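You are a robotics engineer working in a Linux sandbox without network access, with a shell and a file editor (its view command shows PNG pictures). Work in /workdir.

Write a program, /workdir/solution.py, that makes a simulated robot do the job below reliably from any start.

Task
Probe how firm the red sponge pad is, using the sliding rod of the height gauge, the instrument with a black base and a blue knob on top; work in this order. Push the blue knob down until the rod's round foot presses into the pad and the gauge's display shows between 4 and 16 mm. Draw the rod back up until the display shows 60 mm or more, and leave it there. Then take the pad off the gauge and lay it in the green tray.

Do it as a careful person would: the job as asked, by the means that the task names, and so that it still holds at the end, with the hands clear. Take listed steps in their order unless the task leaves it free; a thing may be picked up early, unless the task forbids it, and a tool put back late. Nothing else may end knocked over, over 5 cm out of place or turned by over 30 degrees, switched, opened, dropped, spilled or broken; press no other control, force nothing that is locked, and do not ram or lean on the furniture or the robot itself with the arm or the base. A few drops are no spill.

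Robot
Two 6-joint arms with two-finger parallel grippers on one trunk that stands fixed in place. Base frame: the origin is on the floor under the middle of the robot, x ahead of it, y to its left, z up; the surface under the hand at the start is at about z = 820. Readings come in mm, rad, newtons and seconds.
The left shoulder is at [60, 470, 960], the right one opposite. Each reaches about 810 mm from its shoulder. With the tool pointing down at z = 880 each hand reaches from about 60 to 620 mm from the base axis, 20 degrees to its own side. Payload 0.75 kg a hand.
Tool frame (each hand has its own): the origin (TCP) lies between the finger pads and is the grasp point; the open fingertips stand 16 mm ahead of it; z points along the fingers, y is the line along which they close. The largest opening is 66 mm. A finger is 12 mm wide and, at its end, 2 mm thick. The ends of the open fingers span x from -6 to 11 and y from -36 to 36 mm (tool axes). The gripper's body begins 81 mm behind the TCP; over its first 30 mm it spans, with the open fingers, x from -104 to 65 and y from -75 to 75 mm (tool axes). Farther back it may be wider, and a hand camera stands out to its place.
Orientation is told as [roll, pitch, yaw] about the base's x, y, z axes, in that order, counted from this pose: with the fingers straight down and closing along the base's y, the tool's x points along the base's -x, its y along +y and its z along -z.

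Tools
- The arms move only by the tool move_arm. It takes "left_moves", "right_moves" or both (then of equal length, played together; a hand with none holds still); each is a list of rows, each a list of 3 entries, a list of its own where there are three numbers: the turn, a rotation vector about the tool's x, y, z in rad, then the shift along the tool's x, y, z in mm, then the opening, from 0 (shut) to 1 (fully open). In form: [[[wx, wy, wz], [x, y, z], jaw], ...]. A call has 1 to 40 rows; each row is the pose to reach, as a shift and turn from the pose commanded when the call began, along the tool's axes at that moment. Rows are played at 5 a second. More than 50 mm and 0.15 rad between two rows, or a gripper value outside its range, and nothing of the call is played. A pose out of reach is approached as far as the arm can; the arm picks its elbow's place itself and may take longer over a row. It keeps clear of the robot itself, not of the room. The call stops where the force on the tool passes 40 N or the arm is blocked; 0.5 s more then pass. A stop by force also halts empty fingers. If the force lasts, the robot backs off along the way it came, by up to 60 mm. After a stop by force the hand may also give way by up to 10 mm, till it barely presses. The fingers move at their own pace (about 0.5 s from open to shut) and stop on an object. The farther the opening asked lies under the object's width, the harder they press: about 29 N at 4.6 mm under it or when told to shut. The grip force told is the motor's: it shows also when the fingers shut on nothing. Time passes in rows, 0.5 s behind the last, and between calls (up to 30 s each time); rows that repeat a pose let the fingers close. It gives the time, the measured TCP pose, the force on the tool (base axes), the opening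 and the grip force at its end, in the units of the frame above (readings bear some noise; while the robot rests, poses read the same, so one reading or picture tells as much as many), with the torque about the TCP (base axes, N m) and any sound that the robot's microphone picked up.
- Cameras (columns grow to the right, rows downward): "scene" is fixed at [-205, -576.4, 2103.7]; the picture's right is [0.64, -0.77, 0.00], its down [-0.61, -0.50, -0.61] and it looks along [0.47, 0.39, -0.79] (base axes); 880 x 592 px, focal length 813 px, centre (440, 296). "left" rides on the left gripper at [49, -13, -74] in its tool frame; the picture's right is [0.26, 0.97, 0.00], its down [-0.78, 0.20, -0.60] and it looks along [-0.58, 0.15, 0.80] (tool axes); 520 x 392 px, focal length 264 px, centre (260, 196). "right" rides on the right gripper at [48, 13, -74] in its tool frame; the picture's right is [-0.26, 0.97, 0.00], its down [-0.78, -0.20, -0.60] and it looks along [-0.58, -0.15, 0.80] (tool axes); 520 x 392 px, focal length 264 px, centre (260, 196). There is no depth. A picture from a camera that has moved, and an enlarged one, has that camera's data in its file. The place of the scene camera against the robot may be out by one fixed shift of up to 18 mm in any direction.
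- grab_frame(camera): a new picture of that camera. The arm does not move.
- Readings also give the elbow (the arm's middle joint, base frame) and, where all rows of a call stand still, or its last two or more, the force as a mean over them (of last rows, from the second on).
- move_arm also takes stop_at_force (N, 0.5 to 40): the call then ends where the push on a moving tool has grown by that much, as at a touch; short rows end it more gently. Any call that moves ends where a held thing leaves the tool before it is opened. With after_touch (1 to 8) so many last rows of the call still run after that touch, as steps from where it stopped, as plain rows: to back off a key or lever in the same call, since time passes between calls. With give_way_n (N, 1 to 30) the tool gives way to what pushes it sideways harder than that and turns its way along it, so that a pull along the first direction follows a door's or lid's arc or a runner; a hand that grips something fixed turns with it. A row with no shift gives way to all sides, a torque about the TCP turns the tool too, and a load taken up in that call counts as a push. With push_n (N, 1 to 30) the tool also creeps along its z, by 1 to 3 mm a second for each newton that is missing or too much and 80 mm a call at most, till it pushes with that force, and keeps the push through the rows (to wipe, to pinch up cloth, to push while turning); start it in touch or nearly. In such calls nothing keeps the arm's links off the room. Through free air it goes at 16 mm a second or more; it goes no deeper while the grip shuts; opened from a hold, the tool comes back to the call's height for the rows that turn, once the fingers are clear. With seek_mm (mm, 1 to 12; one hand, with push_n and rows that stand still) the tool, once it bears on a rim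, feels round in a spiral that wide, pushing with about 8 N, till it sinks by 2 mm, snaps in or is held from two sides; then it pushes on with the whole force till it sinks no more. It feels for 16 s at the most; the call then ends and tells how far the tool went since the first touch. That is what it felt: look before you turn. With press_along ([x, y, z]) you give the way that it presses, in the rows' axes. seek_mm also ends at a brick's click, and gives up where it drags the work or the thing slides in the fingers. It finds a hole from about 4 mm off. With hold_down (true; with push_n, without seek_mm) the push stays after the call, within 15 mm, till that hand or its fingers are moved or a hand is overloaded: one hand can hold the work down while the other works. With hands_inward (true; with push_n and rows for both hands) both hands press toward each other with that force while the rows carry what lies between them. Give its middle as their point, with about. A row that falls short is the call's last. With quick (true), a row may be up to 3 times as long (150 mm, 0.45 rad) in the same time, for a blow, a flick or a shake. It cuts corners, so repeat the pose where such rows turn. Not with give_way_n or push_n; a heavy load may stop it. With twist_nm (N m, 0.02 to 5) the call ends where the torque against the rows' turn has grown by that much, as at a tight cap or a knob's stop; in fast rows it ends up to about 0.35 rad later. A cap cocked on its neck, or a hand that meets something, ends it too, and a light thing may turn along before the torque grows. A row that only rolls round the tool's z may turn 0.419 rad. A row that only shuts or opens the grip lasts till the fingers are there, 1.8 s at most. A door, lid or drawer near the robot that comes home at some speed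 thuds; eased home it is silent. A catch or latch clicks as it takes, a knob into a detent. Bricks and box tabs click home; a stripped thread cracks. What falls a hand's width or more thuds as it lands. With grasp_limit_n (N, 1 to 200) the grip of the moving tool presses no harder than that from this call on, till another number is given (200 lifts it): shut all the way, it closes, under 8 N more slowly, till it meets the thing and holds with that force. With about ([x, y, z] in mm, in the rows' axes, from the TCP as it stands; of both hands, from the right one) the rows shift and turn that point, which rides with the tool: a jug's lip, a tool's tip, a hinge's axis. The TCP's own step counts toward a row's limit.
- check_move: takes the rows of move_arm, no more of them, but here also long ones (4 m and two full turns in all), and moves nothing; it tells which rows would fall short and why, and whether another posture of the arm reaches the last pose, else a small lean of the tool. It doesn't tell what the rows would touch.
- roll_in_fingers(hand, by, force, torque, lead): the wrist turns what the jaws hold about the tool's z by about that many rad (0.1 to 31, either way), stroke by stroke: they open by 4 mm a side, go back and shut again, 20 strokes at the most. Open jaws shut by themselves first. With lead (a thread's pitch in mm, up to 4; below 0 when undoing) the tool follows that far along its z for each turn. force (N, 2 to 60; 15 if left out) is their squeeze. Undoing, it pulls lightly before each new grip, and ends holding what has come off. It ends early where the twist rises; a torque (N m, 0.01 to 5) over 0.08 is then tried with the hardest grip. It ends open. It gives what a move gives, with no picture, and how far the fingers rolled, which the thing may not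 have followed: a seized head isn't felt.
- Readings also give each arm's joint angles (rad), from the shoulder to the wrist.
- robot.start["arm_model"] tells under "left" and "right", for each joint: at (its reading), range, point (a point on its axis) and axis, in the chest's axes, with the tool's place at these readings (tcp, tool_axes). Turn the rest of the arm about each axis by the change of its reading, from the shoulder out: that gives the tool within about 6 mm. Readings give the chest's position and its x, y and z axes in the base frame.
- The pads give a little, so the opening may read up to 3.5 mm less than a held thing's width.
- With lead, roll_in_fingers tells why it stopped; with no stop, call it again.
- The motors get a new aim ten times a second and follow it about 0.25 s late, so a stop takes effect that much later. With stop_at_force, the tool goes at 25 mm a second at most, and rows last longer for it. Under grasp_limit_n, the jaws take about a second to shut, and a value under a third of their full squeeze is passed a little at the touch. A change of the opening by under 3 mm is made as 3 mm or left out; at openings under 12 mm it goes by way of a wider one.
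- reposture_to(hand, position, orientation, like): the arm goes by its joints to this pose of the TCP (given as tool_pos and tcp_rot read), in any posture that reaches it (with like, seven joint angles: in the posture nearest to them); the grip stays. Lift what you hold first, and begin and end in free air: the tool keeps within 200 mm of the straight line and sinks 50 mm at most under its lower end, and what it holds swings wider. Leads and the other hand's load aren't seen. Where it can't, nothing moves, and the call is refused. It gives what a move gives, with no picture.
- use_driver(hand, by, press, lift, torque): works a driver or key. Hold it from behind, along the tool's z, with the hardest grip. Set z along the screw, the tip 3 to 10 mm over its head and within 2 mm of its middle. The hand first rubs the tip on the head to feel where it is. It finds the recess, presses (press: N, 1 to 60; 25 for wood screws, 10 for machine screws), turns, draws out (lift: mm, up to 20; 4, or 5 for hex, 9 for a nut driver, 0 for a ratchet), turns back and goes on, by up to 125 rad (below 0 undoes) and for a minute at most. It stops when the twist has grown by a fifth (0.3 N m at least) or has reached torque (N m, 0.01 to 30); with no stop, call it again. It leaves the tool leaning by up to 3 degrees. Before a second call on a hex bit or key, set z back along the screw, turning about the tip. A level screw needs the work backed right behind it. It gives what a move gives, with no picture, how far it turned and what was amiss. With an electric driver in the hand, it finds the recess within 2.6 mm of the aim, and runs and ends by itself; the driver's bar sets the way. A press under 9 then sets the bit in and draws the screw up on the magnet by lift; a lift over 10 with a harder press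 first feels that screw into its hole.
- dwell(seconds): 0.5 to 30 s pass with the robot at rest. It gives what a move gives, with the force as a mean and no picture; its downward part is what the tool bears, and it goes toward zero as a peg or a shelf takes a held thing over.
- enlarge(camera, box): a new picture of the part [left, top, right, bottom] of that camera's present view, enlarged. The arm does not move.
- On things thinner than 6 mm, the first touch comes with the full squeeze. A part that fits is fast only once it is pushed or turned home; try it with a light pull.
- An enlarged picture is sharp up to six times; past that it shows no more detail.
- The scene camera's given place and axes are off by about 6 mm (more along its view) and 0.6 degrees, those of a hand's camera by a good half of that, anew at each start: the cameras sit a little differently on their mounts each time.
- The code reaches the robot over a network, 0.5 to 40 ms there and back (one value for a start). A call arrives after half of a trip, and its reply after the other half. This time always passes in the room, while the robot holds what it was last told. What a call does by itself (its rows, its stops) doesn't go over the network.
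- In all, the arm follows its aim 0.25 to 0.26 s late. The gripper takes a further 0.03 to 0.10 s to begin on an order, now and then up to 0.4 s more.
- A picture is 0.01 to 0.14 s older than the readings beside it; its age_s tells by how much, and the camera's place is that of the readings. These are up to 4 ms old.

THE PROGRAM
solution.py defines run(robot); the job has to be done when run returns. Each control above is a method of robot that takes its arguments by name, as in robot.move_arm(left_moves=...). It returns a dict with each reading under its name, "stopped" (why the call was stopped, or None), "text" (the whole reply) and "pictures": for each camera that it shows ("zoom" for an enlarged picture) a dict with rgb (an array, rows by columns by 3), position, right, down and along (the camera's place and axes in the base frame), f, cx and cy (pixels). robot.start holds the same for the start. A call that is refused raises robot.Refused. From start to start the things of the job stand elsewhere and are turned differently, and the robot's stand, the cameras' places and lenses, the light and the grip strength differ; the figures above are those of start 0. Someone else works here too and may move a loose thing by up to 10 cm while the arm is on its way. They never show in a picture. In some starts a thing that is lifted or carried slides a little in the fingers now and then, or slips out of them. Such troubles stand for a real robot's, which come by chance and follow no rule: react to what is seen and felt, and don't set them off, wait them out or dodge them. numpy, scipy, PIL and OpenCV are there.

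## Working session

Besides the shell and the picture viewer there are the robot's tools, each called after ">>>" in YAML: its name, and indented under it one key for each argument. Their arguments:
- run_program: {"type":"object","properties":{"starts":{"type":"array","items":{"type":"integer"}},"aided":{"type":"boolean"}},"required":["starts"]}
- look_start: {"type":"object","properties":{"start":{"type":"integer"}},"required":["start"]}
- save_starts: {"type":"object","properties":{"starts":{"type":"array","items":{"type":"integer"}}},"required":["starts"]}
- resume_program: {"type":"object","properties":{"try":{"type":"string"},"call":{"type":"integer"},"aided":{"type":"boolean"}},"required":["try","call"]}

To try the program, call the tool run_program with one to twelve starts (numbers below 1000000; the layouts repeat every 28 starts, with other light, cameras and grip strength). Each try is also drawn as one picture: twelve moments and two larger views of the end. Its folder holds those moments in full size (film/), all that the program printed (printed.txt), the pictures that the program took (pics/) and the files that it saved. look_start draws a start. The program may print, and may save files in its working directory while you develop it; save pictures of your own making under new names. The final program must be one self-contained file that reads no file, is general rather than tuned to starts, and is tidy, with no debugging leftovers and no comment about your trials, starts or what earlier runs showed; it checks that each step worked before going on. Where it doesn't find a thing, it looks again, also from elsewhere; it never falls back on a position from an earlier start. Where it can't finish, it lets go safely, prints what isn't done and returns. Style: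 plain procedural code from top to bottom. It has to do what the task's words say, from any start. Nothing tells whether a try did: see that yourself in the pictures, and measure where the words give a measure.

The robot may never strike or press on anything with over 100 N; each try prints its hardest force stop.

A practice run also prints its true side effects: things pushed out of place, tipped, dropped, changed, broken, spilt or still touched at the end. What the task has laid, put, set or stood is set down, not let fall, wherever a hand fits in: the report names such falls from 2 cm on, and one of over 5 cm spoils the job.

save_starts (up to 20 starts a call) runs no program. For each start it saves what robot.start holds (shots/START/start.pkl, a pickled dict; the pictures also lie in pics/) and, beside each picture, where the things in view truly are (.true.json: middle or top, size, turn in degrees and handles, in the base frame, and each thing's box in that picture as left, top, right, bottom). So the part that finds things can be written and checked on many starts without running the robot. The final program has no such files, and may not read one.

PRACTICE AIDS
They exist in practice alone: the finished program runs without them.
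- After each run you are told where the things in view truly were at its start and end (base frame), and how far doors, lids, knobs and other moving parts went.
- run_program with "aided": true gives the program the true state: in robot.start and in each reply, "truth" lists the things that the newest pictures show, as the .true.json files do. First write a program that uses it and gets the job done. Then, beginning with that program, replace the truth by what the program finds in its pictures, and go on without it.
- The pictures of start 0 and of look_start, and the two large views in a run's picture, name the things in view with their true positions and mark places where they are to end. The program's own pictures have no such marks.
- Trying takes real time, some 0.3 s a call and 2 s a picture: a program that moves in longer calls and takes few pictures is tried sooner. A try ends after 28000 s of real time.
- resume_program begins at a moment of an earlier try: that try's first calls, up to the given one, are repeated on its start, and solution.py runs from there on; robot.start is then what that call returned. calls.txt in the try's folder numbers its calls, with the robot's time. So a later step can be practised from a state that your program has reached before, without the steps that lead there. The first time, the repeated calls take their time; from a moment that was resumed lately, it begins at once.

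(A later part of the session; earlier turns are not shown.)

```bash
    return pose[0] if share > 0.6 else knob


def refine_pad(pic, pad, roughly=False):
    """Pose of the pad that a hand's picture shows near the given one, or None."""
    mask, image = colour_of(pic['rgb'], 'red')
    expected = silhouette(project(pic, placed(pad, PAD_SHAPE)))
    slack = (45 if roughly else 10) * pic['f'] / np.linalg.norm(pad[0] - pic['position'])
    parts = [outline for outline in blobs(mask) if area(outline) > 0.04 * area(expected)
             and outside_by(expected, outline.mean(0)[None])[0] < slack]
    if sum(map(area, parts)) < 0.25 * area(expected):
        return None
    guesses = [pad]
    if roughly:
        middle = (parts[0].min(0) + parts[0].max(0)) / 2
        centre = pic['position'] + (pad[0] - pic['position']) @ pic['along'] * rays(pic, middle)
        slopes = [np.eye(3)] + [turn(axis, angle) for axis in 'xy' for angle in (-25, 25)]
        guesses += [(centre, pad[1] @ slope) for slope in slopes]
    fits = [fit_shape(pic, fine_outline(parts, image), PAD_SHAPE, guess) for guess in guesses]
    pose, share = max(fits, key=lambda fit: fit[1] + fit[0][1][:, 2] @ pad[1][:, 2])
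    return pose if share > 0.4 else None


def calibrate_camera(pic, tool, hand):
    """A hand camera's place in tool axes, set right by how the open fingers show, and how surely."""
    cam = {**pic, **{axis: pic[axis] @ tool[1] for axis in ('right', 'down', 'along')},
           'position': local(tool, pic['position'])}
    grey = cv2.GaussianBlur(np.float32(pic['rgb']).mean(2), (0, 0), 0.6)
    grey /= np.percentile(grey, 75) + 1e-6
    points, normals = [], []
    for corners in FINGER_OUTLINES * [1, 1 if hand == 'right' else -1, 1]:
        uv = project(cam, corners)
        for k in range(3):
            normal = unit(uv[k + 1] - uv[k])[::-1] * [1, -1]
            normals += [normal * np.sign(normal @ (uv[k:k + 2].mean(0) - uv.mean(0)))] * 10
            points += [corners[k] + s * (corners[k + 1] - corners[k]) for s in np.linspace(0.15, 0.85, 10)]
    points, normals = np.array(points), np.array(normals)

    shifts = np.array(list(itertools.product(np.arange(-9, 9.1, 0.75), repeat=3)))
    uv = project(cam, points - shifts[:, None])
    contrast = np.clip(sample(grey, uv + 2 * normals) - sample(grey, uv - 2 * normals), -0.4, 0.4)
    shift = shifts[np.argmax(contrast.mean(1))]
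    edges, step = steepest(grey, project(cam, points - shift), normals, np.arange(-4, 4.1, 0.25))
    clear = step > 0.25

    def misfit(s):
        return np.r_[((project(cam, points - s) - edges) * normals).sum(1)[clear], 0.1 * s]

    cam['position'] = cam['position'] + least_squares(misfit, shift, loss='soft_l1', f_scale=0.4).x
    return cam, clear.mean()

EOF
python3 - <<'EOF'
s=open('/workdir/src/d_ocr.py').read()
s=s.replace("colour_of({'rgb': front}, 'green')","colour_of(front, 'green')")
s=s.replace("project(pic, gauge[0] + (DISPLAY + np.stack([0 * side, side, up], -1)) @ gauge[1].T)","project(pic, placed(gauge, DISPLAY + np.stack([0 * side, side, up], -1)))")
s="\n# ---------------------------------------------------------------- reading the display\n"+s
open('/workdir/src/d_ocr.py','w').write(s)
EOF
cat > src/e_plan.py <<'EOF'

# ---------------------------------------------------------------- choosing where the hand goes

def support_z(job, point):
    """Height of what a thing at that point would lie on."""
    low, high = GAUGE_BOXES[0]
    on_gauge = local(job.gauge, point)[:2]
    if np.all((on_gauge > low[:2]) & (on_gauge < high[:2])):
        return TABLE_Z + high[2]
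    return TABLE_Z + TRAY_FLOOR * np.all(np.abs(local(job.tray, point)[:2]) < TRAY_INSIDE)


def room_in_tray(job, centres, axes):
    """Least distance from the tray's walls of a pad at each of the centres."""
    half = np.abs(PAD_SHAPE @ axes.T @ job.tray[1]).max(0)[:2]
    return (TRAY_INSIDE - half - np.abs(local(job.tray, centres)[..., :2])).min(-1)


def clearance(job, tool, above):
    """Least distance of the open hand from the parts of gauge and tray that rise over that height."""
    balls = np.vstack([HAND_BALLS, HAND_BALLS * [1, -1, 1, 1]])
    centres = tool[0][..., None, :] + balls[:, :3] @ tool[1].T
    gaps = []
    for pose, boxes in ((job.gauge, GAUGE_BOXES), (job.tray, TRAY_BOXES)):
        points = local(pose, centres)
        for low, high in boxes[pose[0][2] + boxes[:, 1, 2] > above]:
            beyond = np.maximum(0, np.maximum(low - points, points - high))
            gaps.append((np.linalg.norm(beyond, axis=-1) - balls[:, 3]).min(-1))
    return np.min(gaps, axis=0)


def strain(hand, tool):
    """A cost for an arm that is stretched, folded or bent at the wrist; huge if it can't get there."""
    arm = placed(tool, WRIST) - SHOULDERS[hand]
    length = np.linalg.norm(arm, axis=-1)
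    askew = np.abs((heading(tool[1][:, 1]) - 90 - heading(arm.T) + 180) % 360 - 180)
    possible = (length > 230) & (length < WRIST_REACH) & (askew < 100)
    return np.where(possible, 0.1 * np.maximum(0, length - 530) + 10 * (askew / 60) ** 2, 1000)


def pinch_pose(pad, pinch, back=0.0, up=0.0):
    """Pose of the tool for a pinch: its fingertips' place, azimuth and dip in the pad's frame."""
    tip, azimuth, dip = pinch
    axes = pad[1] @ pointing(azimuth, dip)
    return placed(pad, tip) - axes @ (FINGERTIP + [0, 0, back]) + up * UP, axes


def choose_pinch(job, pad, hands):
    """The hand, and the pinch at a corner of the pad, with the most room and the least strain."""
    underside = placed(pad, PAD_SHAPE)[:, 2].min()
    options = []
    for hand, corner, dip in itertools.product(hands, itertools.product((1, -1), repeat=2), range(10, 91, 10)):
        tip = np.r_[corner * (PAD[:2] / 2 - PINCH_DEPTH / np.sqrt(2)), PINCH_HEIGHT]
        pinch = tip, heading(-np.array(corner)), dip
        tool = pinch_pose(pad, pinch)
        slope = np.degrees(np.arcsin(np.clip(-tool[1][2, 2], -1, 1)))
        room = min(clearance(job, pinch_pose(pad, pinch, back, back / 2), underside + 8) for back in (0, 20, 40))
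        if slope > 33 and room > -4:
            cost = strain(hand, tool) - 2 * min(room, 15) + 0.3 * abs(dip - 45) + 20 * hands.index(hand)
            options.append((cost, hand, pinch))
    cost, hand, pinch = min(options, key=lambda option: option[0], default=(1000, None, None))
    if cost > 500:
        raise Trouble('no corner of the pad can be reached')
    return hand, pinch


def choose_spot(job, hand, pinch, centres, room_at):
    """The best of these centres for the pinched pad, as its pose and the pinch there, or None."""
    tip, azimuth, dip = pinch
    outward = heading(centres.mean(0) - SHOULDERS[hand])
    best, best_cost = None, 500
    for swing, steeper in itertools.product(range(-40, 41, 10), range(-10, 21, 5)):
        if not 38 < dip + steeper <= 90:
            continue
        axes = turn('z', outward + swing - azimuth)
        tool = pinch_pose((centres, axes), (tip, azimuth, dip + steeper))
        room, gap = room_at(centres, axes), clearance(job, tool, TABLE_Z + 10)
        cost = strain(hand, tool) - np.minimum(room, 35) - np.minimum(gap, 20) - 0.05 * room + 0.4 * abs(steeper)
        cost[(room < 15) | (gap < 8)] = 1000
        k = np.argmin(cost)
        if cost[k] < best_cost:
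            best, best_cost = ((centres[k], axes), (tip, azimuth, dip + steeper)), cost[k]
    return best


def spot_in_tray(job, hand, pinch):
    height = TRAY_FLOOR + (PAD[2] - TRAY[2]) / 2
    centres = placed(job.tray, [[x, y, height] for x in range(-72, 73, 6) for y in range(-40, 41, 5)])
    return choose_spot(job, hand, pinch, centres, lambda at, axes: room_in_tray(job, at, axes))


def spot_on_table(job, hand, pinch):
    """A place between gauge and tray where the other hand can take the pad over."""
    other = SHOULDERS['left' if hand == 'right' else 'right']
    centres = np.linspace(before_gauge(job), job.tray[0], 40) * [1, 1, 0] + (TABLE_Z + PAD[2] / 2) * UP

    def room_at(at, _):
        from_tray = np.linalg.norm(np.maximum(0, np.abs(local(job.tray, at)) - TRAY / 2), axis=1)
        from_gauge = np.linalg.norm((at - job.gauge[0])[:, :2], axis=1)
        return np.min([from_tray - 100, from_gauge - 140, 700 - np.linalg.norm(at - other, axis=1)], axis=0)

    return choose_spot(job, hand, pinch, centres, room_at)


def spot_on_gauge(job, hand, pinch):
    """The pad's seat under the foot, with the pad turned so that the hand stays in front."""
    tip, azimuth, _ = pinch
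    options = [((placed(job.gauge, PAD_SEAT), job.gauge[1] @ turn('z', yaw)), (tip, azimuth, 40))
               for yaw in range(0, 360, 90) if np.cos(np.radians(yaw + azimuth)) > 0]
    best = min(options, key=lambda spot: strain(hand, pinch_pose(*spot)))
    return best if strain(hand, pinch_pose(*best)) < 500 else None


def before_gauge(job):
    """The point in front of the gauge by way of which the pad goes in and out."""
    return placed(job.gauge, [-140, 0, CARRY_Z - TABLE_Z])

EOF
cat > src/f_act.py <<'EOF'

# ---------------------------------------------------------------- moving and looking

def tool_pose(job, hand):
    tilt = Rotation.from_euler('xyz', job.readings[hand + '_tcp_rot']).as_matrix()
    return np.array(job.readings[hand + '_tool_pos'], float), tilt @ turn('y', 180)


def move(job, hand, pose, step=40.0, rest=0):
    """One straight move by as much as the hand reads away from the pose."""
    tool = tool_pose(job, hand)
    shift, spin = local(tool, pose[0]), Rotation.from_matrix(tool[1].T @ pose[1]).as_rotvec()
    count = int(np.clip(np.ceil(max(np.linalg.norm(shift) / step, np.linalg.norm(spin) / 0.14)), 1, 35))
    rows = [[(spin * k / count).tolist(), (shift * k / count).tolist(), job.jaw[hand]] for k in range(1, count + 1)]
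    reply = job.robot.move_arm(**{hand + '_moves': rows + rows[-1:] * rest})
    job.readings.update(reply)
    if reply['stopped']:
        raise Trouble(f"the {hand} arm was stopped: {reply['stopped']}")


def settle(job, hand, pose, within, step=40.0):
    """Moves again while the soft joints leave the hand off the pose."""
    for _ in range(4):
        move(job, hand, pose, step)
        if np.linalg.norm(tool_pose(job, hand)[0] - pose[0]) < within:
            return


def shift_hand(job, hand, by, step=40.0, rest=0):
    position, axes = tool_pose(job, hand)
    move(job, hand, (position + by, axes), step, rest)


def set_jaw(job, hand, opening):
    job.jaw[hand] = opening
    shift_hand(job, hand, np.zeros(3), rest=3)


def park(job, hand):
    if np.linalg.norm(tool_pose(job, hand)[0] - job.home[hand][0]) > 40:
        move(job, hand, job.home[hand])


def let_go(job, hand):
    """Opens the hand and draws it back, clear of what it was at."""
    if job.jaw[hand] < 1:
        set_jaw(job, hand, 1.0)
    position, axes = tool_pose(job, hand)
    if np.linalg.norm(position - job.home[hand][0]) > 40:
        move(job, hand, (position - 30 * axes[:, 2] + 10 * UP * (position[2] < CARRY_Z), axes), step=15)
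        shift_hand(job, hand, -80 * axes[:, 2])


def hand_picture(job, hand):
    """A picture of the hand's camera, placed rightly against the fingers."""
    pic = job.robot.grab_frame(camera=hand)['pictures'][hand]
    cam, tool = job.cameras[hand], tool_pose(job, hand)
    axes = {axis: tool[1] @ cam[axis] for axis in ('right', 'down', 'along')}
    return {**pic, **axes, 'position': placed(tool, cam['position']), 'rise': 30.0}


def scene_picture(job):
    return {**job.robot.grab_frame(camera='scene')['pictures']['scene'], 'rise': 0.1}


def aim_camera(job, hand, eye, target):
    """Brings the hand's camera to the eye, looking between the fingertips at the target."""
    sight = unit(target - eye)
    axes = pointing(heading(sight), 30 - np.degrees(np.arcsin(sight[2])))
    move(job, hand, (eye - axes @ job.cameras[hand]['position'], axes))


def calibrate(job, hand):
    """Finds the place of the hand's camera; tries another background if the fingers show badly."""
    pic = job.robot.start['pictures'][hand]
    results = [calibrate_camera(pic, tool_pose(job, hand), hand)]
    while results[-1][1] < 0.7 and len(results) < 3:
        shift_hand(job, hand, np.array([30, -0.15 * SHOULDERS[hand][1], 0]), rest=2)
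        pic = job.robot.grab_frame(camera=hand)['pictures'][hand]
        results.append(calibrate_camera(pic, tool_pose(job, hand), hand))
    job.cameras[hand] = max(results, key=lambda result: result[1])[0]
    park(job, hand)


def search(job, name, find):
    """Looks for a thing with the scene camera, then with the arms aside, then with their cameras."""
    found = find(scene_picture(job))
    if found is None:
        for hand, (position, axes) in job.home.items():
            move(job, hand, (position + [-60, 0.3 * position[1], 60], axes))
        found = find(scene_picture(job))
        for hand in job.home:
            park(job, hand)
    for hand, ahead in itertools.product(job.home, (150, 0)):
        if found is None:
            position = job.home[hand][0]
            eye = position * [1, 0.6, 1] + [-40, 0, 120]
            aim_camera(job, hand, eye, np.array([position[0] + 100 + ahead, 0.2 * position[1], TABLE_Z + ahead]))
            found = find(hand_picture(job, hand))
            park(job, hand)
    if found is None:
        raise Trouble(f'the {name} is not to be seen')
    return found


def find_tray(pic):
    return find_lying(pic, 'green', TRAY_SHAPE, TABLE_Z + TRAY[2] / 2)


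def find_pad(job, pic):
    pad = find_lying(pic, 'red', PAD_SHAPE, TABLE_Z + 28)
    return pad and (find_lying(pic, 'red', PAD_SHAPE, support_z(job, pad[0]) + PAD[2] / 2) or pad)


def survey(job):
    """With the hands parked, finds gauge, tray and pad anew; returns the pad's pose."""
    for hand in job.home:
        park(job, hand)
    pic = scene_picture(job)
    job.gauge = (find_gauge(pic, job.reading) or job.gauge
                 or search(job, 'height gauge', lambda other: find_gauge(other, job.reading)))
    job.tray = find_tray(pic) or search(job, 'green tray', find_tray)
    return find_pad(job, pic) or search(job, 'red pad', lambda other: find_pad(job, other))


# ---------------------------------------------------------------- working the gauge

def read_display(job):
    """Reads the display with the left hand's camera, from one viewpoint after another."""
    display = placed(job.gauge, DISPLAY)
    for eye in (None, [-250, 190, 45], [-200, 170, 90], [-190, 190, 20]):
        if eye is not None:
            aim_camera(job, 'left', placed(job.gauge, DISPLAY + eye), display)
        elif np.linalg.norm(tool_pose(job, 'left')[0] - job.home['left'][0]) < 100:
            continue
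        cam = job.cameras['left']
        middle = project(cam, local(tool_pose(job, 'left'), display))
        for zoom in (4, 6, 2.5):
            half = np.array(cam['rgb'].shape[1::-1]) / 2 / zoom
            box = np.r_[middle - half, middle + half].round().astype(int).tolist()
            value = display_value(job.robot.enlarge(camera='left', box=box)['pictures']['zoom'], job.gauge)
            if value is not None and value <= ROD_TRAVEL + 1:
                job.reading = value
                return value
    raise Trouble('the display can not be read')


def holds_knob(job):
    return job.jaw['right'] == 0 and abs(job.readings['right_grip_width'] - KNOB[0]) < 8


def grip_knob(job):
    """Takes the knob from the front, steering by the right hand's camera."""
    axes = job.gauge[1] @ pointing(-8, 22)
    seen = placed(job.gauge, (KNOB_AT_ZERO + job.reading) * UP)
    knob = seen + job.offset['right']
    for back in (90, 55, 28):
        settle(job, 'right', (knob - back * axes[:, 2], axes), back / 6)
        knob = refine_knob(hand_picture(job, 'right'), knob)
        if knob is None:
            raise Trouble('the knob is not where it was seen')
    settle(job, 'right', (knob - 2 * axes[:, 0], axes), 2.5, step=15)
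    set_jaw(job, 'right', 0.0)
    if not holds_knob(job):
        raise Trouble('the fingers missed the knob')
    job.offset['right'] = (knob - seen) * [1, 1, 0]


def slide_knob(job, by):
    """Moves the held knob up or down and returns what the display shows then."""
    shift_hand(job, 'right', by * UP, step=10, rest=1)
    if not holds_knob(job):
        raise Trouble('the knob slipped out of the fingers')
    return read_display(job)


def slide_rod(job, low, high):
    """Moves the held knob till the display shows a value between low and high."""
    for _ in range(6):
        if low <= job.reading <= high or low <= slide_knob(job, (low + high) / 2 - job.reading) <= high:
            return
    raise Trouble(f'the display stays at {job.reading} mm')


def press_pad(job):
    """Presses the foot well into the pad. Tells whether the pad was felt to hold the rod back."""
    read_display(job)
    grip_knob(job)
    slide_rod(job, PAD[2] + 1, PAD[2] + 7)
    for _ in range(6):
        before = job.reading
        if slide_knob(job, -8) < 13.5:
            break
    if not 4 < job.reading < 15.5:
        raise Trouble(f'the display shows {job.reading} mm with the rod pressed down')
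    print(f'Rod pressed down: the display shows {job.reading:.1f} mm.')
    return before - job.reading < 4


def raise_rod(job):
    """Leaves the rod drawn up, and checks that it stays there untouched."""
    if holds_knob(job) or read_display(job) < 62:
        if not holds_knob(job):
            grip_knob(job)
        slide_rod(job, 64.5, 69)
        let_go(job, 'right')
        if read_display(job) < 62:
            raise Trouble(f'the rod sank back to {job.reading} mm')
    print(f'Rod drawn up: the display shows {job.reading:.1f} mm.')


# ---------------------------------------------------------------- handling the pad

def look_at_pad(job, hand, pad, roughly=False):
    pad = refine_pad(hand_picture(job, hand), pad, roughly)
    if pad is None:
        raise Trouble('the pad is not where it was seen')
    return pad


def pinch_pad(job, seen, hands):
    """Pinches a corner of the pad, steering by the hand's camera. Returns the hand and the pinch."""
    hand, pinch = choose_pinch(job, seen, hands)
    pad = seen[0] + job.offset[hand], seen[1]
    for _ in range(3):
        move(job, hand, pinch_pose(pad, pinch, 120, 50))
        settle(job, hand, pinch_pose(pad, pinch, 80, 20), 12)
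        pad = look_at_pad(job, hand, pad, roughly=True)
        if np.linalg.norm(pad[0] - seen[0] - job.offset[hand]) > 45:
            raise Trouble('the pad has been moved')
        if pad[1][2, 2] > np.cos(np.radians(12)):
            break
        leaning = seen[0] + UP * (np.ptp(placed(pad, PAD_SHAPE)[:, 2]) - PAD[2]) / 2, pad[1]
        tried, pinch = pinch, choose_pinch(job, leaning, [hand])[1]
        if pinch[1] == tried[1]:
            break
    for back, up in ((40, 22), (20, 14), (5, 6), (0, 0), (0, 0), (0, 0)):
        move(job, hand, pinch_pose(pad, pinch, back, up), step=15)
        pad = look_at_pad(job, hand, pad)
        miss = local(pad, placed(tool_pose(job, hand), FINGERTIP)) - pinch[0]
        if np.linalg.norm(miss) < 3:
            break
    if np.linalg.norm(miss) > 8:
        raise Trouble("the fingers don't get round the pad's corner")
    if pad[1][2, 2] > np.cos(np.radians(12)):
        job.offset[hand] = pad[0] - seen[0]
    for opening in (0.75, PINCH_JAW):
        set_jaw(job, hand, opening)
    tool = tool_pose(job, hand)
    job.held = hand, (local(tool, pad[0]), tool[1].T @ pad[1])
    return hand, pinch


def check_hold(job, pinch):
    """Sees that the pad is still in the fingers, and returns the pinch as it is now."""
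    hand, (centre, axes) = job.held
    tool = tool_pose(job, hand)
    pad = refine_pad(hand_picture(job, hand), (placed(tool, centre), tool[1] @ axes))
    tip = None if pad is None else local(pad, placed(tool, FINGERTIP))
    if tip is None or np.any(np.abs(tip) > PAD / 2 + [0, 0, 8]):
        job.held = None
        raise Trouble('the pad slipped out of the fingers')
    job.held = hand, (local(tool, pad[0]), tool[1].T @ pad[1])
    return np.r_[tip[:2], PINCH_HEIGHT], heading(tool[1][:, 1] @ pad[1]) - 90, pinch[2]


def bring_pad(job, hand, pad, pinch, within):
    """Brings the held pad to a pose given as the scene camera would see it."""
    settle(job, hand, pinch_pose((pad[0] + job.offset[hand], pad[1]), pinch), within, step=25)


def at_carry_height(pose):
    return np.r_[pose[0][:2], CARRY_Z], pose[1]


def shift_pad(job, seen, spot_for, hands):
    """Takes the pad and lays it on the spot chosen for it, or where the other hand can go on."""
    hand, pinch = pinch_pad(job, seen, hands)
    job.laid = False
    level = turn('z', heading(seen[1][:, 0]))
    backward = level @ turn('z', pinch[1]) @ [-20, 0, 0]
    on_gauge = np.linalg.norm((seen[0] - job.gauge[0])[:2]) < 130
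    bring_pad(job, hand, at_carry_height((seen[0] + backward * on_gauge, level)), pinch, 6)
    pinch = check_hold(job, pinch)
    if on_gauge or spot_for is spot_on_gauge:
        bring_pad(job, hand, (before_gauge(job), level), pinch, 10)
        pinch = check_hold(job, pinch)

    planned_for = None
    for _ in range(5):
        job.tray = find_tray(scene_picture(job)) or job.tray
        if planned_for is not None and np.abs(placed(job.tray, TRAY_SHAPE).mean(0) - planned_for).max() < 8:
            break
        planned_for = job.tray[0]
        spot = spot_for(job, hand, pinch) or spot_on_table(job, hand, pinch)
        if spot is None:
            raise Trouble('there is no place within reach for the pad')
        bring_pad(job, hand, at_carry_height(spot[0]), pinch, 8)
        pinch = check_hold(job, pinch)

    pinch = pinch[:2] + spot[1][2:]
    for up, within in ((22, 8), (2, 4)):
        bring_pad(job, hand, (spot[0][0] + up * UP, spot[0][1]), pinch, within)
    job.held, job.laid = None, True
    let_go(job, hand)


def set_down(job):
    """Lowers a pad that is still held onto what is under it."""
    if job.held:
        hand, (centre, _) = job.held
        job.held = None
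        tool = tool_pose(job, hand)
        tip = placed(tool, FINGERTIP) - job.offset[hand]
        rest = max(support_z(job, point) for point in (tip, placed(tool, centre))) + PAD[2] / 2
        settle(job, hand, (tool[0] + UP * min(0, rest - tip[2]), tool[1]), 6, step=15)


# ---------------------------------------------------------------- the job

def lies_under_foot(job, pad):
    return np.linalg.norm((pad[0] - placed(job.gauge, PAD_SEAT))[:2]) < 30


def probe_pad(job):
    """Presses the rod into the pad, after putting the pad back if it is not under the foot."""
    pad = survey(job)
    if not lies_under_foot(job, pad):
        print('The pad is not under the foot; putting it back.')
        raise_rod(job)
        shift_pad(job, survey(job), spot_on_gauge, ['right', 'left'])
        if not lies_under_foot(job, survey(job)):
            raise Trouble('the pad is not under the foot')
    if not press_pad(job):
        raise_rod(job)
        if not lies_under_foot(job, survey(job)):
            raise Trouble('the foot came down beside the pad')


def stow_pad(job):
    """Lays the pad in the tray, by way of the table if one hand can't reach both."""
    for _ in range(3):
        pad = survey(job)
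        if job.laid and room_in_tray(job, *pad) > -4:
            print('The pad lies in the tray.')
            return
        hands = sorted(SHOULDERS, key=lambda hand: np.linalg.norm(job.tray[0] - SHOULDERS[hand]))
        shift_pad(job, pad, spot_in_tray, hands)
    raise Trouble('the pad does not lie in the tray')


def withdraw(job):
    """Sets down what is held, lets go and parks both hands, as far as they will go."""
    moves = [(set_down, [])] + [(action, [hand]) for hand in job.home for action in (let_go, park)]
    for action, arguments in moves:
        try:
            action(job, *arguments)
        except (Trouble, job.robot.Refused) as trouble:
            print(f'While withdrawing: {trouble}.')


def run(robot):
    job = SimpleNamespace(
        robot=robot, readings=dict(robot.start), cameras={}, gauge=None, tray=None,
        jaw={hand: 1.0 for hand in SHOULDERS}, offset={hand: np.zeros(3) for hand in SHOULDERS},
        reading=ROD_TRAVEL, held=None, laid=False)
    job.home = {hand: tool_pose(job, hand) for hand in SHOULDERS}
    for hand in SHOULDERS:
        calibrate(job, hand)

    steps = [('press the rod into the pad', probe_pad), ('draw the rod back up', raise_rod),
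             ('lay the pad in the tray', stow_pad), ('see that the rod is still up', raise_rod)]
    for number, (name, step) in enumerate(steps):
        for _ in range(5):
            try:
                step(job)
                break
            except (Trouble, robot.Refused) as trouble:
                print(f'Trying to {name}: {trouble}.')
                withdraw(job)
        else:
            print('Not done: ' + '; '.join(name for name, _ in steps[number:]) + '.')
            return
    for hand in SHOULDERS:
        park(job, hand)
    print('Done.')
EOF
cat > src/z_debug.py <<'EOF'


import pickle as _pk
np.set_printoptions(suppress=True, precision=1, linewidth=220)
_T = {}
def _wrap(name, after):
    f = globals()[name]
    def g(*a, **k):
        try:
            r = f(*a, **k)
        except Trouble as e:
            after(None, *a, **k); print('   !!', name, e); raise
        after(r, *a, **k)
        return r
    globals()[name] = g
def _ypr(R): return Rotation.from_matrix(R).as_euler('xyz', degrees=True)
def _m(r, job, hand, pose, step=0, rest=0):
    p, R = tool_pose(job, hand); d = job.readings
    print(f" [{_T['n']}] t={d['time']:.1f}", hand[0], 'to', pose[0], 'err', p - pose[0], np.degrees(Rotation.from_matrix(R @ pose[1].T).as_rotvec()), 'F', d[hand + '_wrist_force'], 'w', d[hand + '_grip_width'], d[hand + '_grasp_force'], d['stopped'] or '', d.get('sound') or '')
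_wrap('move', _m)
_fs = fit_shape
def fit_shape(*a, **k):
    r = _fs(*a, **k); _T.setdefault('sh', []).append(round(r[1], 2)); return r
def _sh():
    return _T.pop('sh', [])
def _tp():
    t = _T.get('scouring pad'); return '' if not t else f"TRUE {t['centre']} {[c[2] for c in t.get('corners', [])]}"
_wrap('refine_pad', lambda r, pic, pad, roughly=False: print(f" [{_T['n']}]   pad", r and (r[0], r[0] - pad[0], _ypr(r[1])), _sh(), _tp()))
_wrap('refine_knob', lambda r, pic, k: print(f" [{_T['n']}]   knob", r, None if r is None else r - k, _sh()))
_wrap('find_lying', lambda r, pic, c, s, z: print(f" [{_T['n']}]   find", c, r and (r[0], round(heading(r[1][:, 0]), 1)), max(_sh(), default=None)))
_wrap('find_gauge', lambda r, pic, c: print(f" [{_T['n']}]   gauge", r and (r[0], round(heading(r[1][:, 0]), 1))))
_wrap('display_value', lambda r, pic, g: print(f" [{_T['n']}]   display", r))
_wrap('calibrate_camera', lambda r, pic, t, h: print('   cam', h, r[0]['position'], r[1]))
_wrap('choose_pinch', lambda r, *a: print('   pinch', r))
_wrap('check_hold', lambda r, job, p: print('   hold', r, 'offset', job.offset))
def _sp(r, job, hand, pinch, centres, room_at):
    if r is None: print('   spot none'); return
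    t = pinch_pose(*r)
    print('   spot', r[0][0], 'yaw', round(heading(r[0][1][:, 0])), 'dip', r[1][2], 'room', room_at(r[0][0][None], r[0][1]), 'gap', round(float(clearance(job, t, 830))), 'strain', round(float(strain(hand, t)), 1))
_wrap('choose_spot', _sp)
class _R:
    def __init__(s, r): s.r = r; s.start = r.start; s.Refused = r.Refused; _T['n'] = 0
    def __getattr__(s, n):
        def f(**k):
            r = getattr(s.r, n)(**k); _T['n'] += 1
            for t in r.get('truth', []) if r.get('pictures') else []: _T[t['name']] = t
            return r
        return f
_run = run
def run(robot):
    _run(_R(robot))
EOF
cat > build.sh <<'EOF'
#!/bin/sh
cd /workdir
cat src/a_head.py src/a_digits.py src/b_geom.py src/c_vis.py src/d_ocr.py src/e_plan.py src/f_act.py > main.py
cp main.py solution.py
for f in "$@"; do cat $f >> solution.py; done
python3 -m pyflakes main.py 2>/dev/null; python3 -c "import solution"
EOF
chmod +x build.sh; ./build.sh src/z_debug.py
cat > dev/t9.py <<'EOF'
import pickle, sys, time
sys.path.insert(0,'.')
from summ import truth
from main import *
np.set_printoptions(suppress=True,precision=1,linewidth=200)
def w(a,m=180): return (a+m/2)%m-m/2
for s in range(28):
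    d=pickle.load(open(f'shots/{s}/start.pkl','rb')); t=truth(s); pic={**d['pictures']['scene'],'rise':.1}
    K=np.array(t['gauge plunger']['handles'][0]); t0=time.time()
    job=SimpleNamespace(gauge=find_gauge(pic,70),tray=find_tray(pic)); p=find_pad(job,pic)
    hand,pinch=choose_pinch(job,p,['left','right'])
    t0=time.time()
    r=spot_in_tray(job,hand,pinch)
    o=[s,(job.gauge[0]-K)[:2],hand,pinch,round(float(clearance(job,pinch_pose(p,pinch),868)))]
    if r:
        tl=pinch_pose(*r); arm=placed(tl,WRIST)-SHOULDERS[hand]
        o+=['|',local(job.tray,r[0][0])[:2],'dip',r[1][2],'room',round(room_in_tray(job,*r[0])),'gap',round(float(clearance(job,tl,830))),'len',round(np.linalg.norm(arm)),'askew',round(heading(tl[1][:,2])-heading(arm)),round(time.time()-t0,1)]
    r=spot_on_table(job,hand,pinch); o+=['table',r and r[0][0]]
    print(*o)
EOF
python3 dev/t9.py
```

```text
0 [-9.3 -3.7] right (array([ 30.4, -14.4,  -2. ]), np.float64(135.0), 40) 23 | [30. -5.] dip 55 room 37 gap 18 len 444 askew 0 0.1 table None
1 [-2.6  5.5] right (array([ 30.4, -14.4,  -2. ]), np.float64(135.0), 40) 22 | [36. -0.] dip 55 room 30 gap 10 len 587 askew 10 0.1 table [377.  -54.1 828. ]
2 [3.5 9.3] right (array([-30.4,  14.4,  -2. ]), np.float64(-45.0), 40) 23 | [-24.   0.] dip 60 room 40 gap 14 len 575 askew 2 0.1 table [376.9 -74.1 828. ]
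3 [ 9.1 -3.6] right (array([-30.4,  14.4,  -2. ]), np.float64(-45.0), 40) 19 | [-36.   0.] dip 55 room 30 gap 10 len 590 askew 0 0.1 table [447.7 -72.4 828. ]
4 [15.7 -3.4] right (array([-30.4,  14.4,  -2. ]), np.float64(-45.0), 40) 25 | [30. -5.] dip 55 room 36 gap 20 len 566 askew 0 0.1 table None
5 [ -0.1 -14.2] right (array([-30.4,  14.4,  -2. ]), np.float64(-45.0), 40) 21 | [30.  0.] dip 60 room 32 gap 17 len 527 askew 11 0.1 table None
6 [-2.1  5.8] right (array([-30.4,  14.4,  -2. ]), np.float64(-45.0), 40) 20 | [30. -5.] dip 55 room 37 gap 19 len 514 askew 12 0.1 table None
7 [-4.5 -9.5] right (array([-30.4,  14.4,  -2. ]), np.float64(-45.0), 40) 24 | [30. -0.] dip 60 room 31 gap 17 len 448 askew 24 0.1 table None
8 [18.7 -2.5] right (array([-30.4,  14.4,  -2. ]), np.float64(-45.0), 40) 23 | [24. -0.] dip 60 room 36 gap 15 len 501 askew 11 0.1 table None
9 [  9.5 -11.1] right (array([-30.4,  14.4,  -2. ]), np.float64(-45.0), 40) 23 | [-36.  -0.] dip 55 room 30 gap 9 len 563 askew -27 0.1 table [399.9 -76.1 828. ]
10 [-6.7 -7.5] right (array([-30.4,  14.4,  -2. ]), np.float64(-45.0), 40) 24 | [-30.  -0.] dip 55 room 31 gap 15 len 586 askew 14 0.1 table [398.4 -77.7 828. ]
11 [ 19.3 -11.1] right (array([-30.4,  14.4,  -2. ]), np.float64(-45.0), 40) 19 | [30. -5.] dip 55 room 36 gap 20 len 543 askew -12 0.1 table None
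12 [-3.1 -3.1] right (array([-30.4,  14.4,  -2. ]), np.float64(-45.0), 40) 20 | [ 30. -10.] dip 55 room 34 gap 21 len 575 askew -12 0.1 table None
13 [ 5.7 -2.3] right (array([-30.4,  14.4,  -2. ]), np.float64(-45.0), 40) 27 | [30. -0.] dip 60 room 32 gap 17 len 547 askew 23 0.1 table [374.9 -91.6 828. ]
14 [-3.8 -1.8] right (array([-30.4,  14.4,  -2. ]), np.float64(-45.0), 40) 23 | [ 30. -15.] dip 60 room 35 gap 21 len 462 askew 0 0.1 table None
15 [-5.3 -5.1] right (array([-30.4,  14.4,  -2. ]), np.float64(-45.0), 40) 23 | [24. -0.] dip 60 room 35 gap 22 len 564 askew -11 0.1 table None
16 [-3.6  8.9] right (array([-30.4,  14.4,  -2. ]), np.float64(-45.0), 40) 18 | [-18.   5.] dip 60 room 46 gap 14 len 576 askew 2 0.1 table [379.4 -87.6 828. ]
17 [20.   0.3] right (array([-30.4,  14.4,  -2. ]), np.float64(-45.0), 40) 21 | [-30.  -0.] dip 60 room 31 gap 19 len 516 askew -12 0.1 table None
18 [-15.3 -10.2] right (array([-30.4,  14.4,  -2. ]), np.float64(-45.0), 40) 25 | [12. -5.] dip 60 room 41 gap 20 len 537 askew 1 0.1 table None
19 [ 9.8 -4.2] right (array([-30.4,  14.4,  -2. ]), np.float64(-45.0), 40) 23 | [-30.  -0.] dip 60 room 31 gap 19 len 536 askew 1 0.1 table None
20 [-11.2  -5.6] right (array([-30.4,  14.4,  -2. ]), np.float64(-45.0), 40) 22 | [30. -0.] dip 55 room 36 gap 18 len 460 askew -13 0.1 table None
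21 [ 7.3 -6.1] right (array([ 30.4, -14.4,  -2. ]), np.float64(135.0), 40) 20 table [441.3 -56.  828. ]
22 [1.  0.6] right (array([ 30.4, -14.4,  -2. ]), np.float64(135.0), 40) 27 | [-36.   0.] dip 60 room 30 gap 16 len 573 askew 22 0.1 table [371.6 -74.9 828. ]
23 [-11.2  23.2] right (array([-30.4,  14.4,  -2. ]), np.float64(-45.0), 40) 19 | [-36.  -0.] dip 55 room 30 gap 9 len 588 askew -13 0.1 table [378.7 -65.5 828. ]
24 [-11.7 -19.6] right (array([-30.4,  14.4,  -2. ]), np.float64(-45.0), 40) 25 | [-24.   5.] dip 60 room 43 gap 14 len 586 askew 2 0.1 table [379.  -84.8 828. ]
25 [ 8.4 -1.3] right (array([-30.4,  14.4,  -2. ]), np.float64(-45.0), 40) 21 | [-30.   0.] dip 60 room 31 gap 19 len 525 askew 1 0.1 table None
26 [-4.3  2.1] right (array([-30.4,  14.4,  -2. ]), np.float64(-45.0), 40) 20 | [36. -0.] dip 55 room 30 gap 17 len 458 askew -48 0.1 table None
27 [ 5.9 -3.7] right (array([-30.4,  14.4,  -2. ]), np.float64(-45.0), 40) 24 | [24. -5.] dip 60 room 42 gap 20 len 529 askew 24 0.1 table None
```

>>> run_program:
  starts: [1,21]
  aided: true

```text
start 1: the program ran to its end; ended at 93 s after 100 calls; force stops 0; side effects: none; picture: runs/009_start1/film.png
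truly, at the start (base frame, mm): gauge plunger middle [533.0, -210.0, 1026.0], slid to 1.3 (shut 0.0, open 70.0); scouring pad middle [513.0, -210.0, 868.0]; green tray top [357.0, 209.0, 823.0], turned -8.0 degrees; green tray middle [357.0, 209.0, 840.0], turned -8.0 degrees
truly, at the end (base frame, mm): gauge plunger middle [533.0, -210.0, 1024.0], slid to 3.4 (shut 0.0, open 70.0); scouring pad middle [513.0, -209.0, 868.0]; green tray top [357.0, 209.0, 823.0], turned -8.0 degrees; green tray middle [357.0, 209.0, 840.0], turned -8.0 degrees; steel flange middle [637.0, 325.0, 891.0], turned -90.0 degrees
truly, parts that move: gauge plunger slides from 0 (shut) to 70 (open) mm: 1.3 at the start, 1.3 to 57 on the way, 3.4 at the end; round table index button slides from 0 (shut) to 4 (open) mm: -0 at the start, -0 to -0 on the way, -0 at the end; round table power switch turns from 0 (shut) to 90 (open) degrees: 0 at the start, 0 to 0 on the way, 0 at the end
]
Trying to lay the pad in the tray: the pad is not where it was seen.
 [85] t=77.9 r to [ 476.1 -268.2  920.5] err [ 4.4  4.2 -7.2] [-0.3  0.5  0.1] F [12.3, 5.0, -6.3] w 66.0 0.1  
 [86] t=78.8 r to [ 437.  -307.7  964.2] err [0.4 1.4 1. ] [ 0.3 -0.3  0. ] F [11.4, 3.6, -0.8] w 66.0 0.1  
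 [87] t=81.2 r to [ 300.6 -469.9 1157.9] err [-5.8 -5.   0.7] [ 0.7 -1.   0.6] F [-9.4, -0.1, -11.2] w 66.0 0.0  
 [88]   gauge (array([ 532.8, -204.2,  820. ]), np.float64(-0.4))
 [88]   find green (array([353.1, 212.9, 840. ]), np.float64(172.5)) 1.0
 [88]   find red (array([ 517.3, -212.5,  848. ]), np.float64(89.8)) 0.77
 [88]   find red (array([ 511.7, -207. ,  868. ]), np.float64(90.3)) 0.76
   pinch ('right', (array([-30.4,  14.4,  -2. ]), np.float64(-45.0), 40))
 [89] t=83.9 r to [ 431.5 -324.4 1006.4] err [ 1.2 -3.5  6.6] [-0.7 -0.2 -0.2] F [3.2, 0.8, 6.5] w 66.0 0.0  
 [90] t=84.9 r to [ 453.1 -302.6  950.7] err [ 0.7 -2.6  0.5] [ 0.2 -0.1 -0.6] F [3.0, -1.7, 5.5] w 66.0 0.1  
 [91]   pad (array([ 515. , -209.4,  872.9]), array([-2.8, 11.7,  4.9]), array([-0.5, -0.5, 90.5])) [np.float64(1.0), np.float64(1.0), np.float64(1.0), np.float64(1.0), np.float64(1.0), np.float64(1.0)] TRUE [513.0, -209.0, 868.0] [867.0, 869.0, 869.0, 869.0]
 [92] t=86.2 r to [ 471.8 -269.5  931. ] err [-5.8  1.1 -5.9] [0.3 1.1 0.1] F [-11.4, -5.7, 3.5] w 66.0 0.0  
 [93]   pad (array([ 516.3, -209.4,  872.3]), array([ 1.3, -0. , -0.6]), array([-0.5, -0.6, 90.3])) [np.float64(1.0)] TRUE [513.0, -209.0, 868.0] [867.0, 869.0, 869.0, 869.0]
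 [94] t=87.1 r to [ 483.7 -258.5  909.6] err [ 1.6  1.3 -1.2] [-0.4  0.1 -0.1] F [-11.5, -4.8, 3.8] w 66.0 0.1  
 [95]   pad (array([ 516.9, -210.1,  871.8]), array([ 0.6, -0.6, -0.5]), array([-0.8, -0.4, 90.4])) [np.float64(0.68)] TRUE [513.0, -209.0, 868.0] [867.0, 869.0, 869.0, 869.0]
 [96] t=88.2 r to [ 492.5 -250.8  891.7] err [ 0.4 -2.3  0.9] [-0.1 -0.1 -0.3] F [-12.4, -4.3, 4.5] w 66.0 0.1  
 [97]   pad None [np.float64(0.26)] TRUE [513.0, -209.0, 868.0] [867.0, 869.0, 869.0, 869.0]
Trying to lay the pad in the tray: the pad is not where it was seen.
 [98] t=89.4 r to [ 476.4 -269.5  921.5] err [ 4.7  4.1 -9.7] [-0.   0.5  0.3] F [12.7, 5.1, -5.4] w 66.0 0.0  
 [99] t=90.5 r to [ 437.  -309.1  962.3] err [2.9 2.  2.3] [ 0.3 -0.3 -0.1] F [12.4, 4.8, -2.2] w 66.0 0.1  
 [100] t=92.9 r to [ 300.6 -469.9 1157.9] err [-10.8  -4.1   0.3] [ 0.6 -0.9  0.6] F [-9.3, 0.4, -11.7] w 66.0 0.0  
Not done: lay the pad in the tray; see that the rod is still up.

start 21: the program ran to its end; ended at 104 s after 123 calls; force stops 0; side effects: none; picture: runs/009_start21/film.png
truly, at the start (base frame, mm): gauge plunger middle [583.0, -210.0, 1026.0], slid to 1.3 (shut 0.0, open 70.0); scouring pad middle [563.0, -210.0, 868.0]; green tray top [418.0, 220.0, 823.0], turned 34.0 degrees; green tray middle [418.0, 220.0, 840.0], turned 34.0 degrees
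truly, at the end (base frame, mm): gauge plunger middle [583.0, -210.0, 1025.0], slid to 2.3 (shut 0.0, open 70.0); scouring pad middle [565.0, -207.0, 868.0]; green tray top [418.0, 220.0, 823.0], turned 34.0 degrees; green tray middle [418.0, 220.0, 840.0], turned 34.0 degrees
truly, parts that move: gauge plunger slides from 0 (shut) to 70 (open) mm: 1.3 at the start, 1.3 to 56.9 on the way, 2.3 at the end; round table index button slides from 0 (shut) to 4 (open) mm: -0 at the start, -0 to -0 on the way, -0 at the end; round table power switch turns from 0 (shut) to 90 (open) degrees: 0 at the start, 0 to 0 on the way, 0 at the end; scale power button slides from 0 (shut) to 4 (open) mm: -0 at the start, -0 to -0 on the way, -0 at the end; upper bench drawer slides from 0 (shut) to 360 (open) mm: 0 at the start, 0 to 0 on the way, 0 at the end; scale tare button slides from 0 (shut) to 4 (open) mm: -0 at the start, -0 to -0 on the way, -0 at the end
]   pad (array([ 565.2, -206.7,  870.5]), array([-7.5, 10.4,  2.5]), array([ -0.1,   0.8, -85.4])) [np.float64(1.0), np.float64(1.0), np.float64(1.0), np.float64(1.0), np.float64(1.0), np.float64(1.0)] TRUE [565.0, -209.0, 868.0] [867.0, 869.0, 869.0, 869.0]
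 [109] t=95.0 r to [ 526.8 -270.   928.7] err [-2.2  0.4 -7.1] [ 0.   0.9 -0.3] F [-11.4, -3.9, 3.3] w 66.0 0.0  
 [110]   pad (array([ 558.9, -210.3,  873.7]), array([-6.3, -3.5,  3.2]), array([  2. ,  -0.4, -89. ])) [np.float64(0.58)] TRUE [565.0, -209.0, 868.0] [867.0, 869.0, 869.0, 869.0]
 [111] t=96.0 r to [ 526.3 -259.3  911. ] err [5.2 1.4 4.8] [ 0.3 -0.9  0.2] F [1.7, 0.1, 5.4] w 66.0 0.1  
 [112]   pad (array([ 559.2, -210.6,  873.1]), array([ 0.3, -0.3, -0.5]), array([  2.4,  -0. , -88.7])) [np.float64(0.53)] TRUE [565.0, -209.0, 868.0] [867.0, 869.0, 869.0, 869.0]
 [113] t=97.2 r to [ 535.1 -251.6  892.6] err [-3.2 -2.6 -4.7] [-0.2  0.6 -0.1] F [-11.7, -5.4, 3.5] w 66.0 0.0  
 [114]   pad (array([ 553.7, -212.5,  870.7]), array([-5.5, -2. , -2.4]), array([  2.3,   1. , -89.4])) [np.float64(0.54)] TRUE [565.0, -209.0, 868.0] [867.0, 869.0, 869.0, 869.0]
 [115] t=98.0 r to [ 531.9 -250.7  880.5] err [4.  0.3 4.9] [-0.2 -0.7 -0. ] F [1.3, 0.4, 4.9] w 66.0 0.1  
 [116]   pad (array([ 561.7, -209.8,  870.4]), array([ 8. ,  2.7, -0.4]), array([  5. ,   2.4, -86.9])) [np.float64(0.48)] TRUE [565.0, -209.0, 868.0] [867.0, 869.0, 869.0, 869.0]
 [117] t=98.7 r to [ 541.1 -249.1  878.1] err [-3.1  2.3  1.4] [-0.1 -0.3  0.4] F [-5.4, -0.4, 7.3] w 66.0 0.1  
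 [118]   pad (array([ 555.8, -217.7,  872.9]), array([-5.9, -7.9,  2.5]), array([  1.3,   1.6, -88.1])) [np.float64(0.57)] TRUE [565.0, -207.0, 868.0] [867.0, 869.0, 869.0, 869.0]
 [119] t=99.6 r to [ 535.1 -256.5  882.6] err [ 1.2  1.6 -2. ] [ 0.4 -0.2  0.3] F [-3.0, -0.9, 3.6] w 66.0 0.0  
 [120]   pad (array([ 549.8, -223.4,  873.5]), array([-5.9, -5.7,  0.7]), array([ -0.5,   1. , -89.1])) [np.float64(0.57)] TRUE [565.0, -207.0, 868.0] [867.0, 869.0, 869.0, 869.0]
Trying to lay the pad in the tray: the fingers don't get round the pad's corner.
 [121] t=100.8 r to [ 520.2 -272.5  908.9] err [  0.7   0.9 -16.9] [-0.6  2.3 -0.7] F [12.6, 5.3, -6.7] w 66.0 0.1  
 [122] t=101.9 r to [ 478.1 -318.4  940.7] err [-1.2 -2.2  0.6] [ 0.4 -0.3  0. ] F [13.0, 3.0, -3.9] w 66.0 0.1  
 [123] t=104.2 r to [ 300.6 -469.7 1158.4] err [-8.4 -2.3  2.8] [ 0.6 -1.2  0.3] F [-7.0, 0.4, -9.0] w 66.0 0.1  
Not done: lay the pad in the tray; see that the rod is still up.
```

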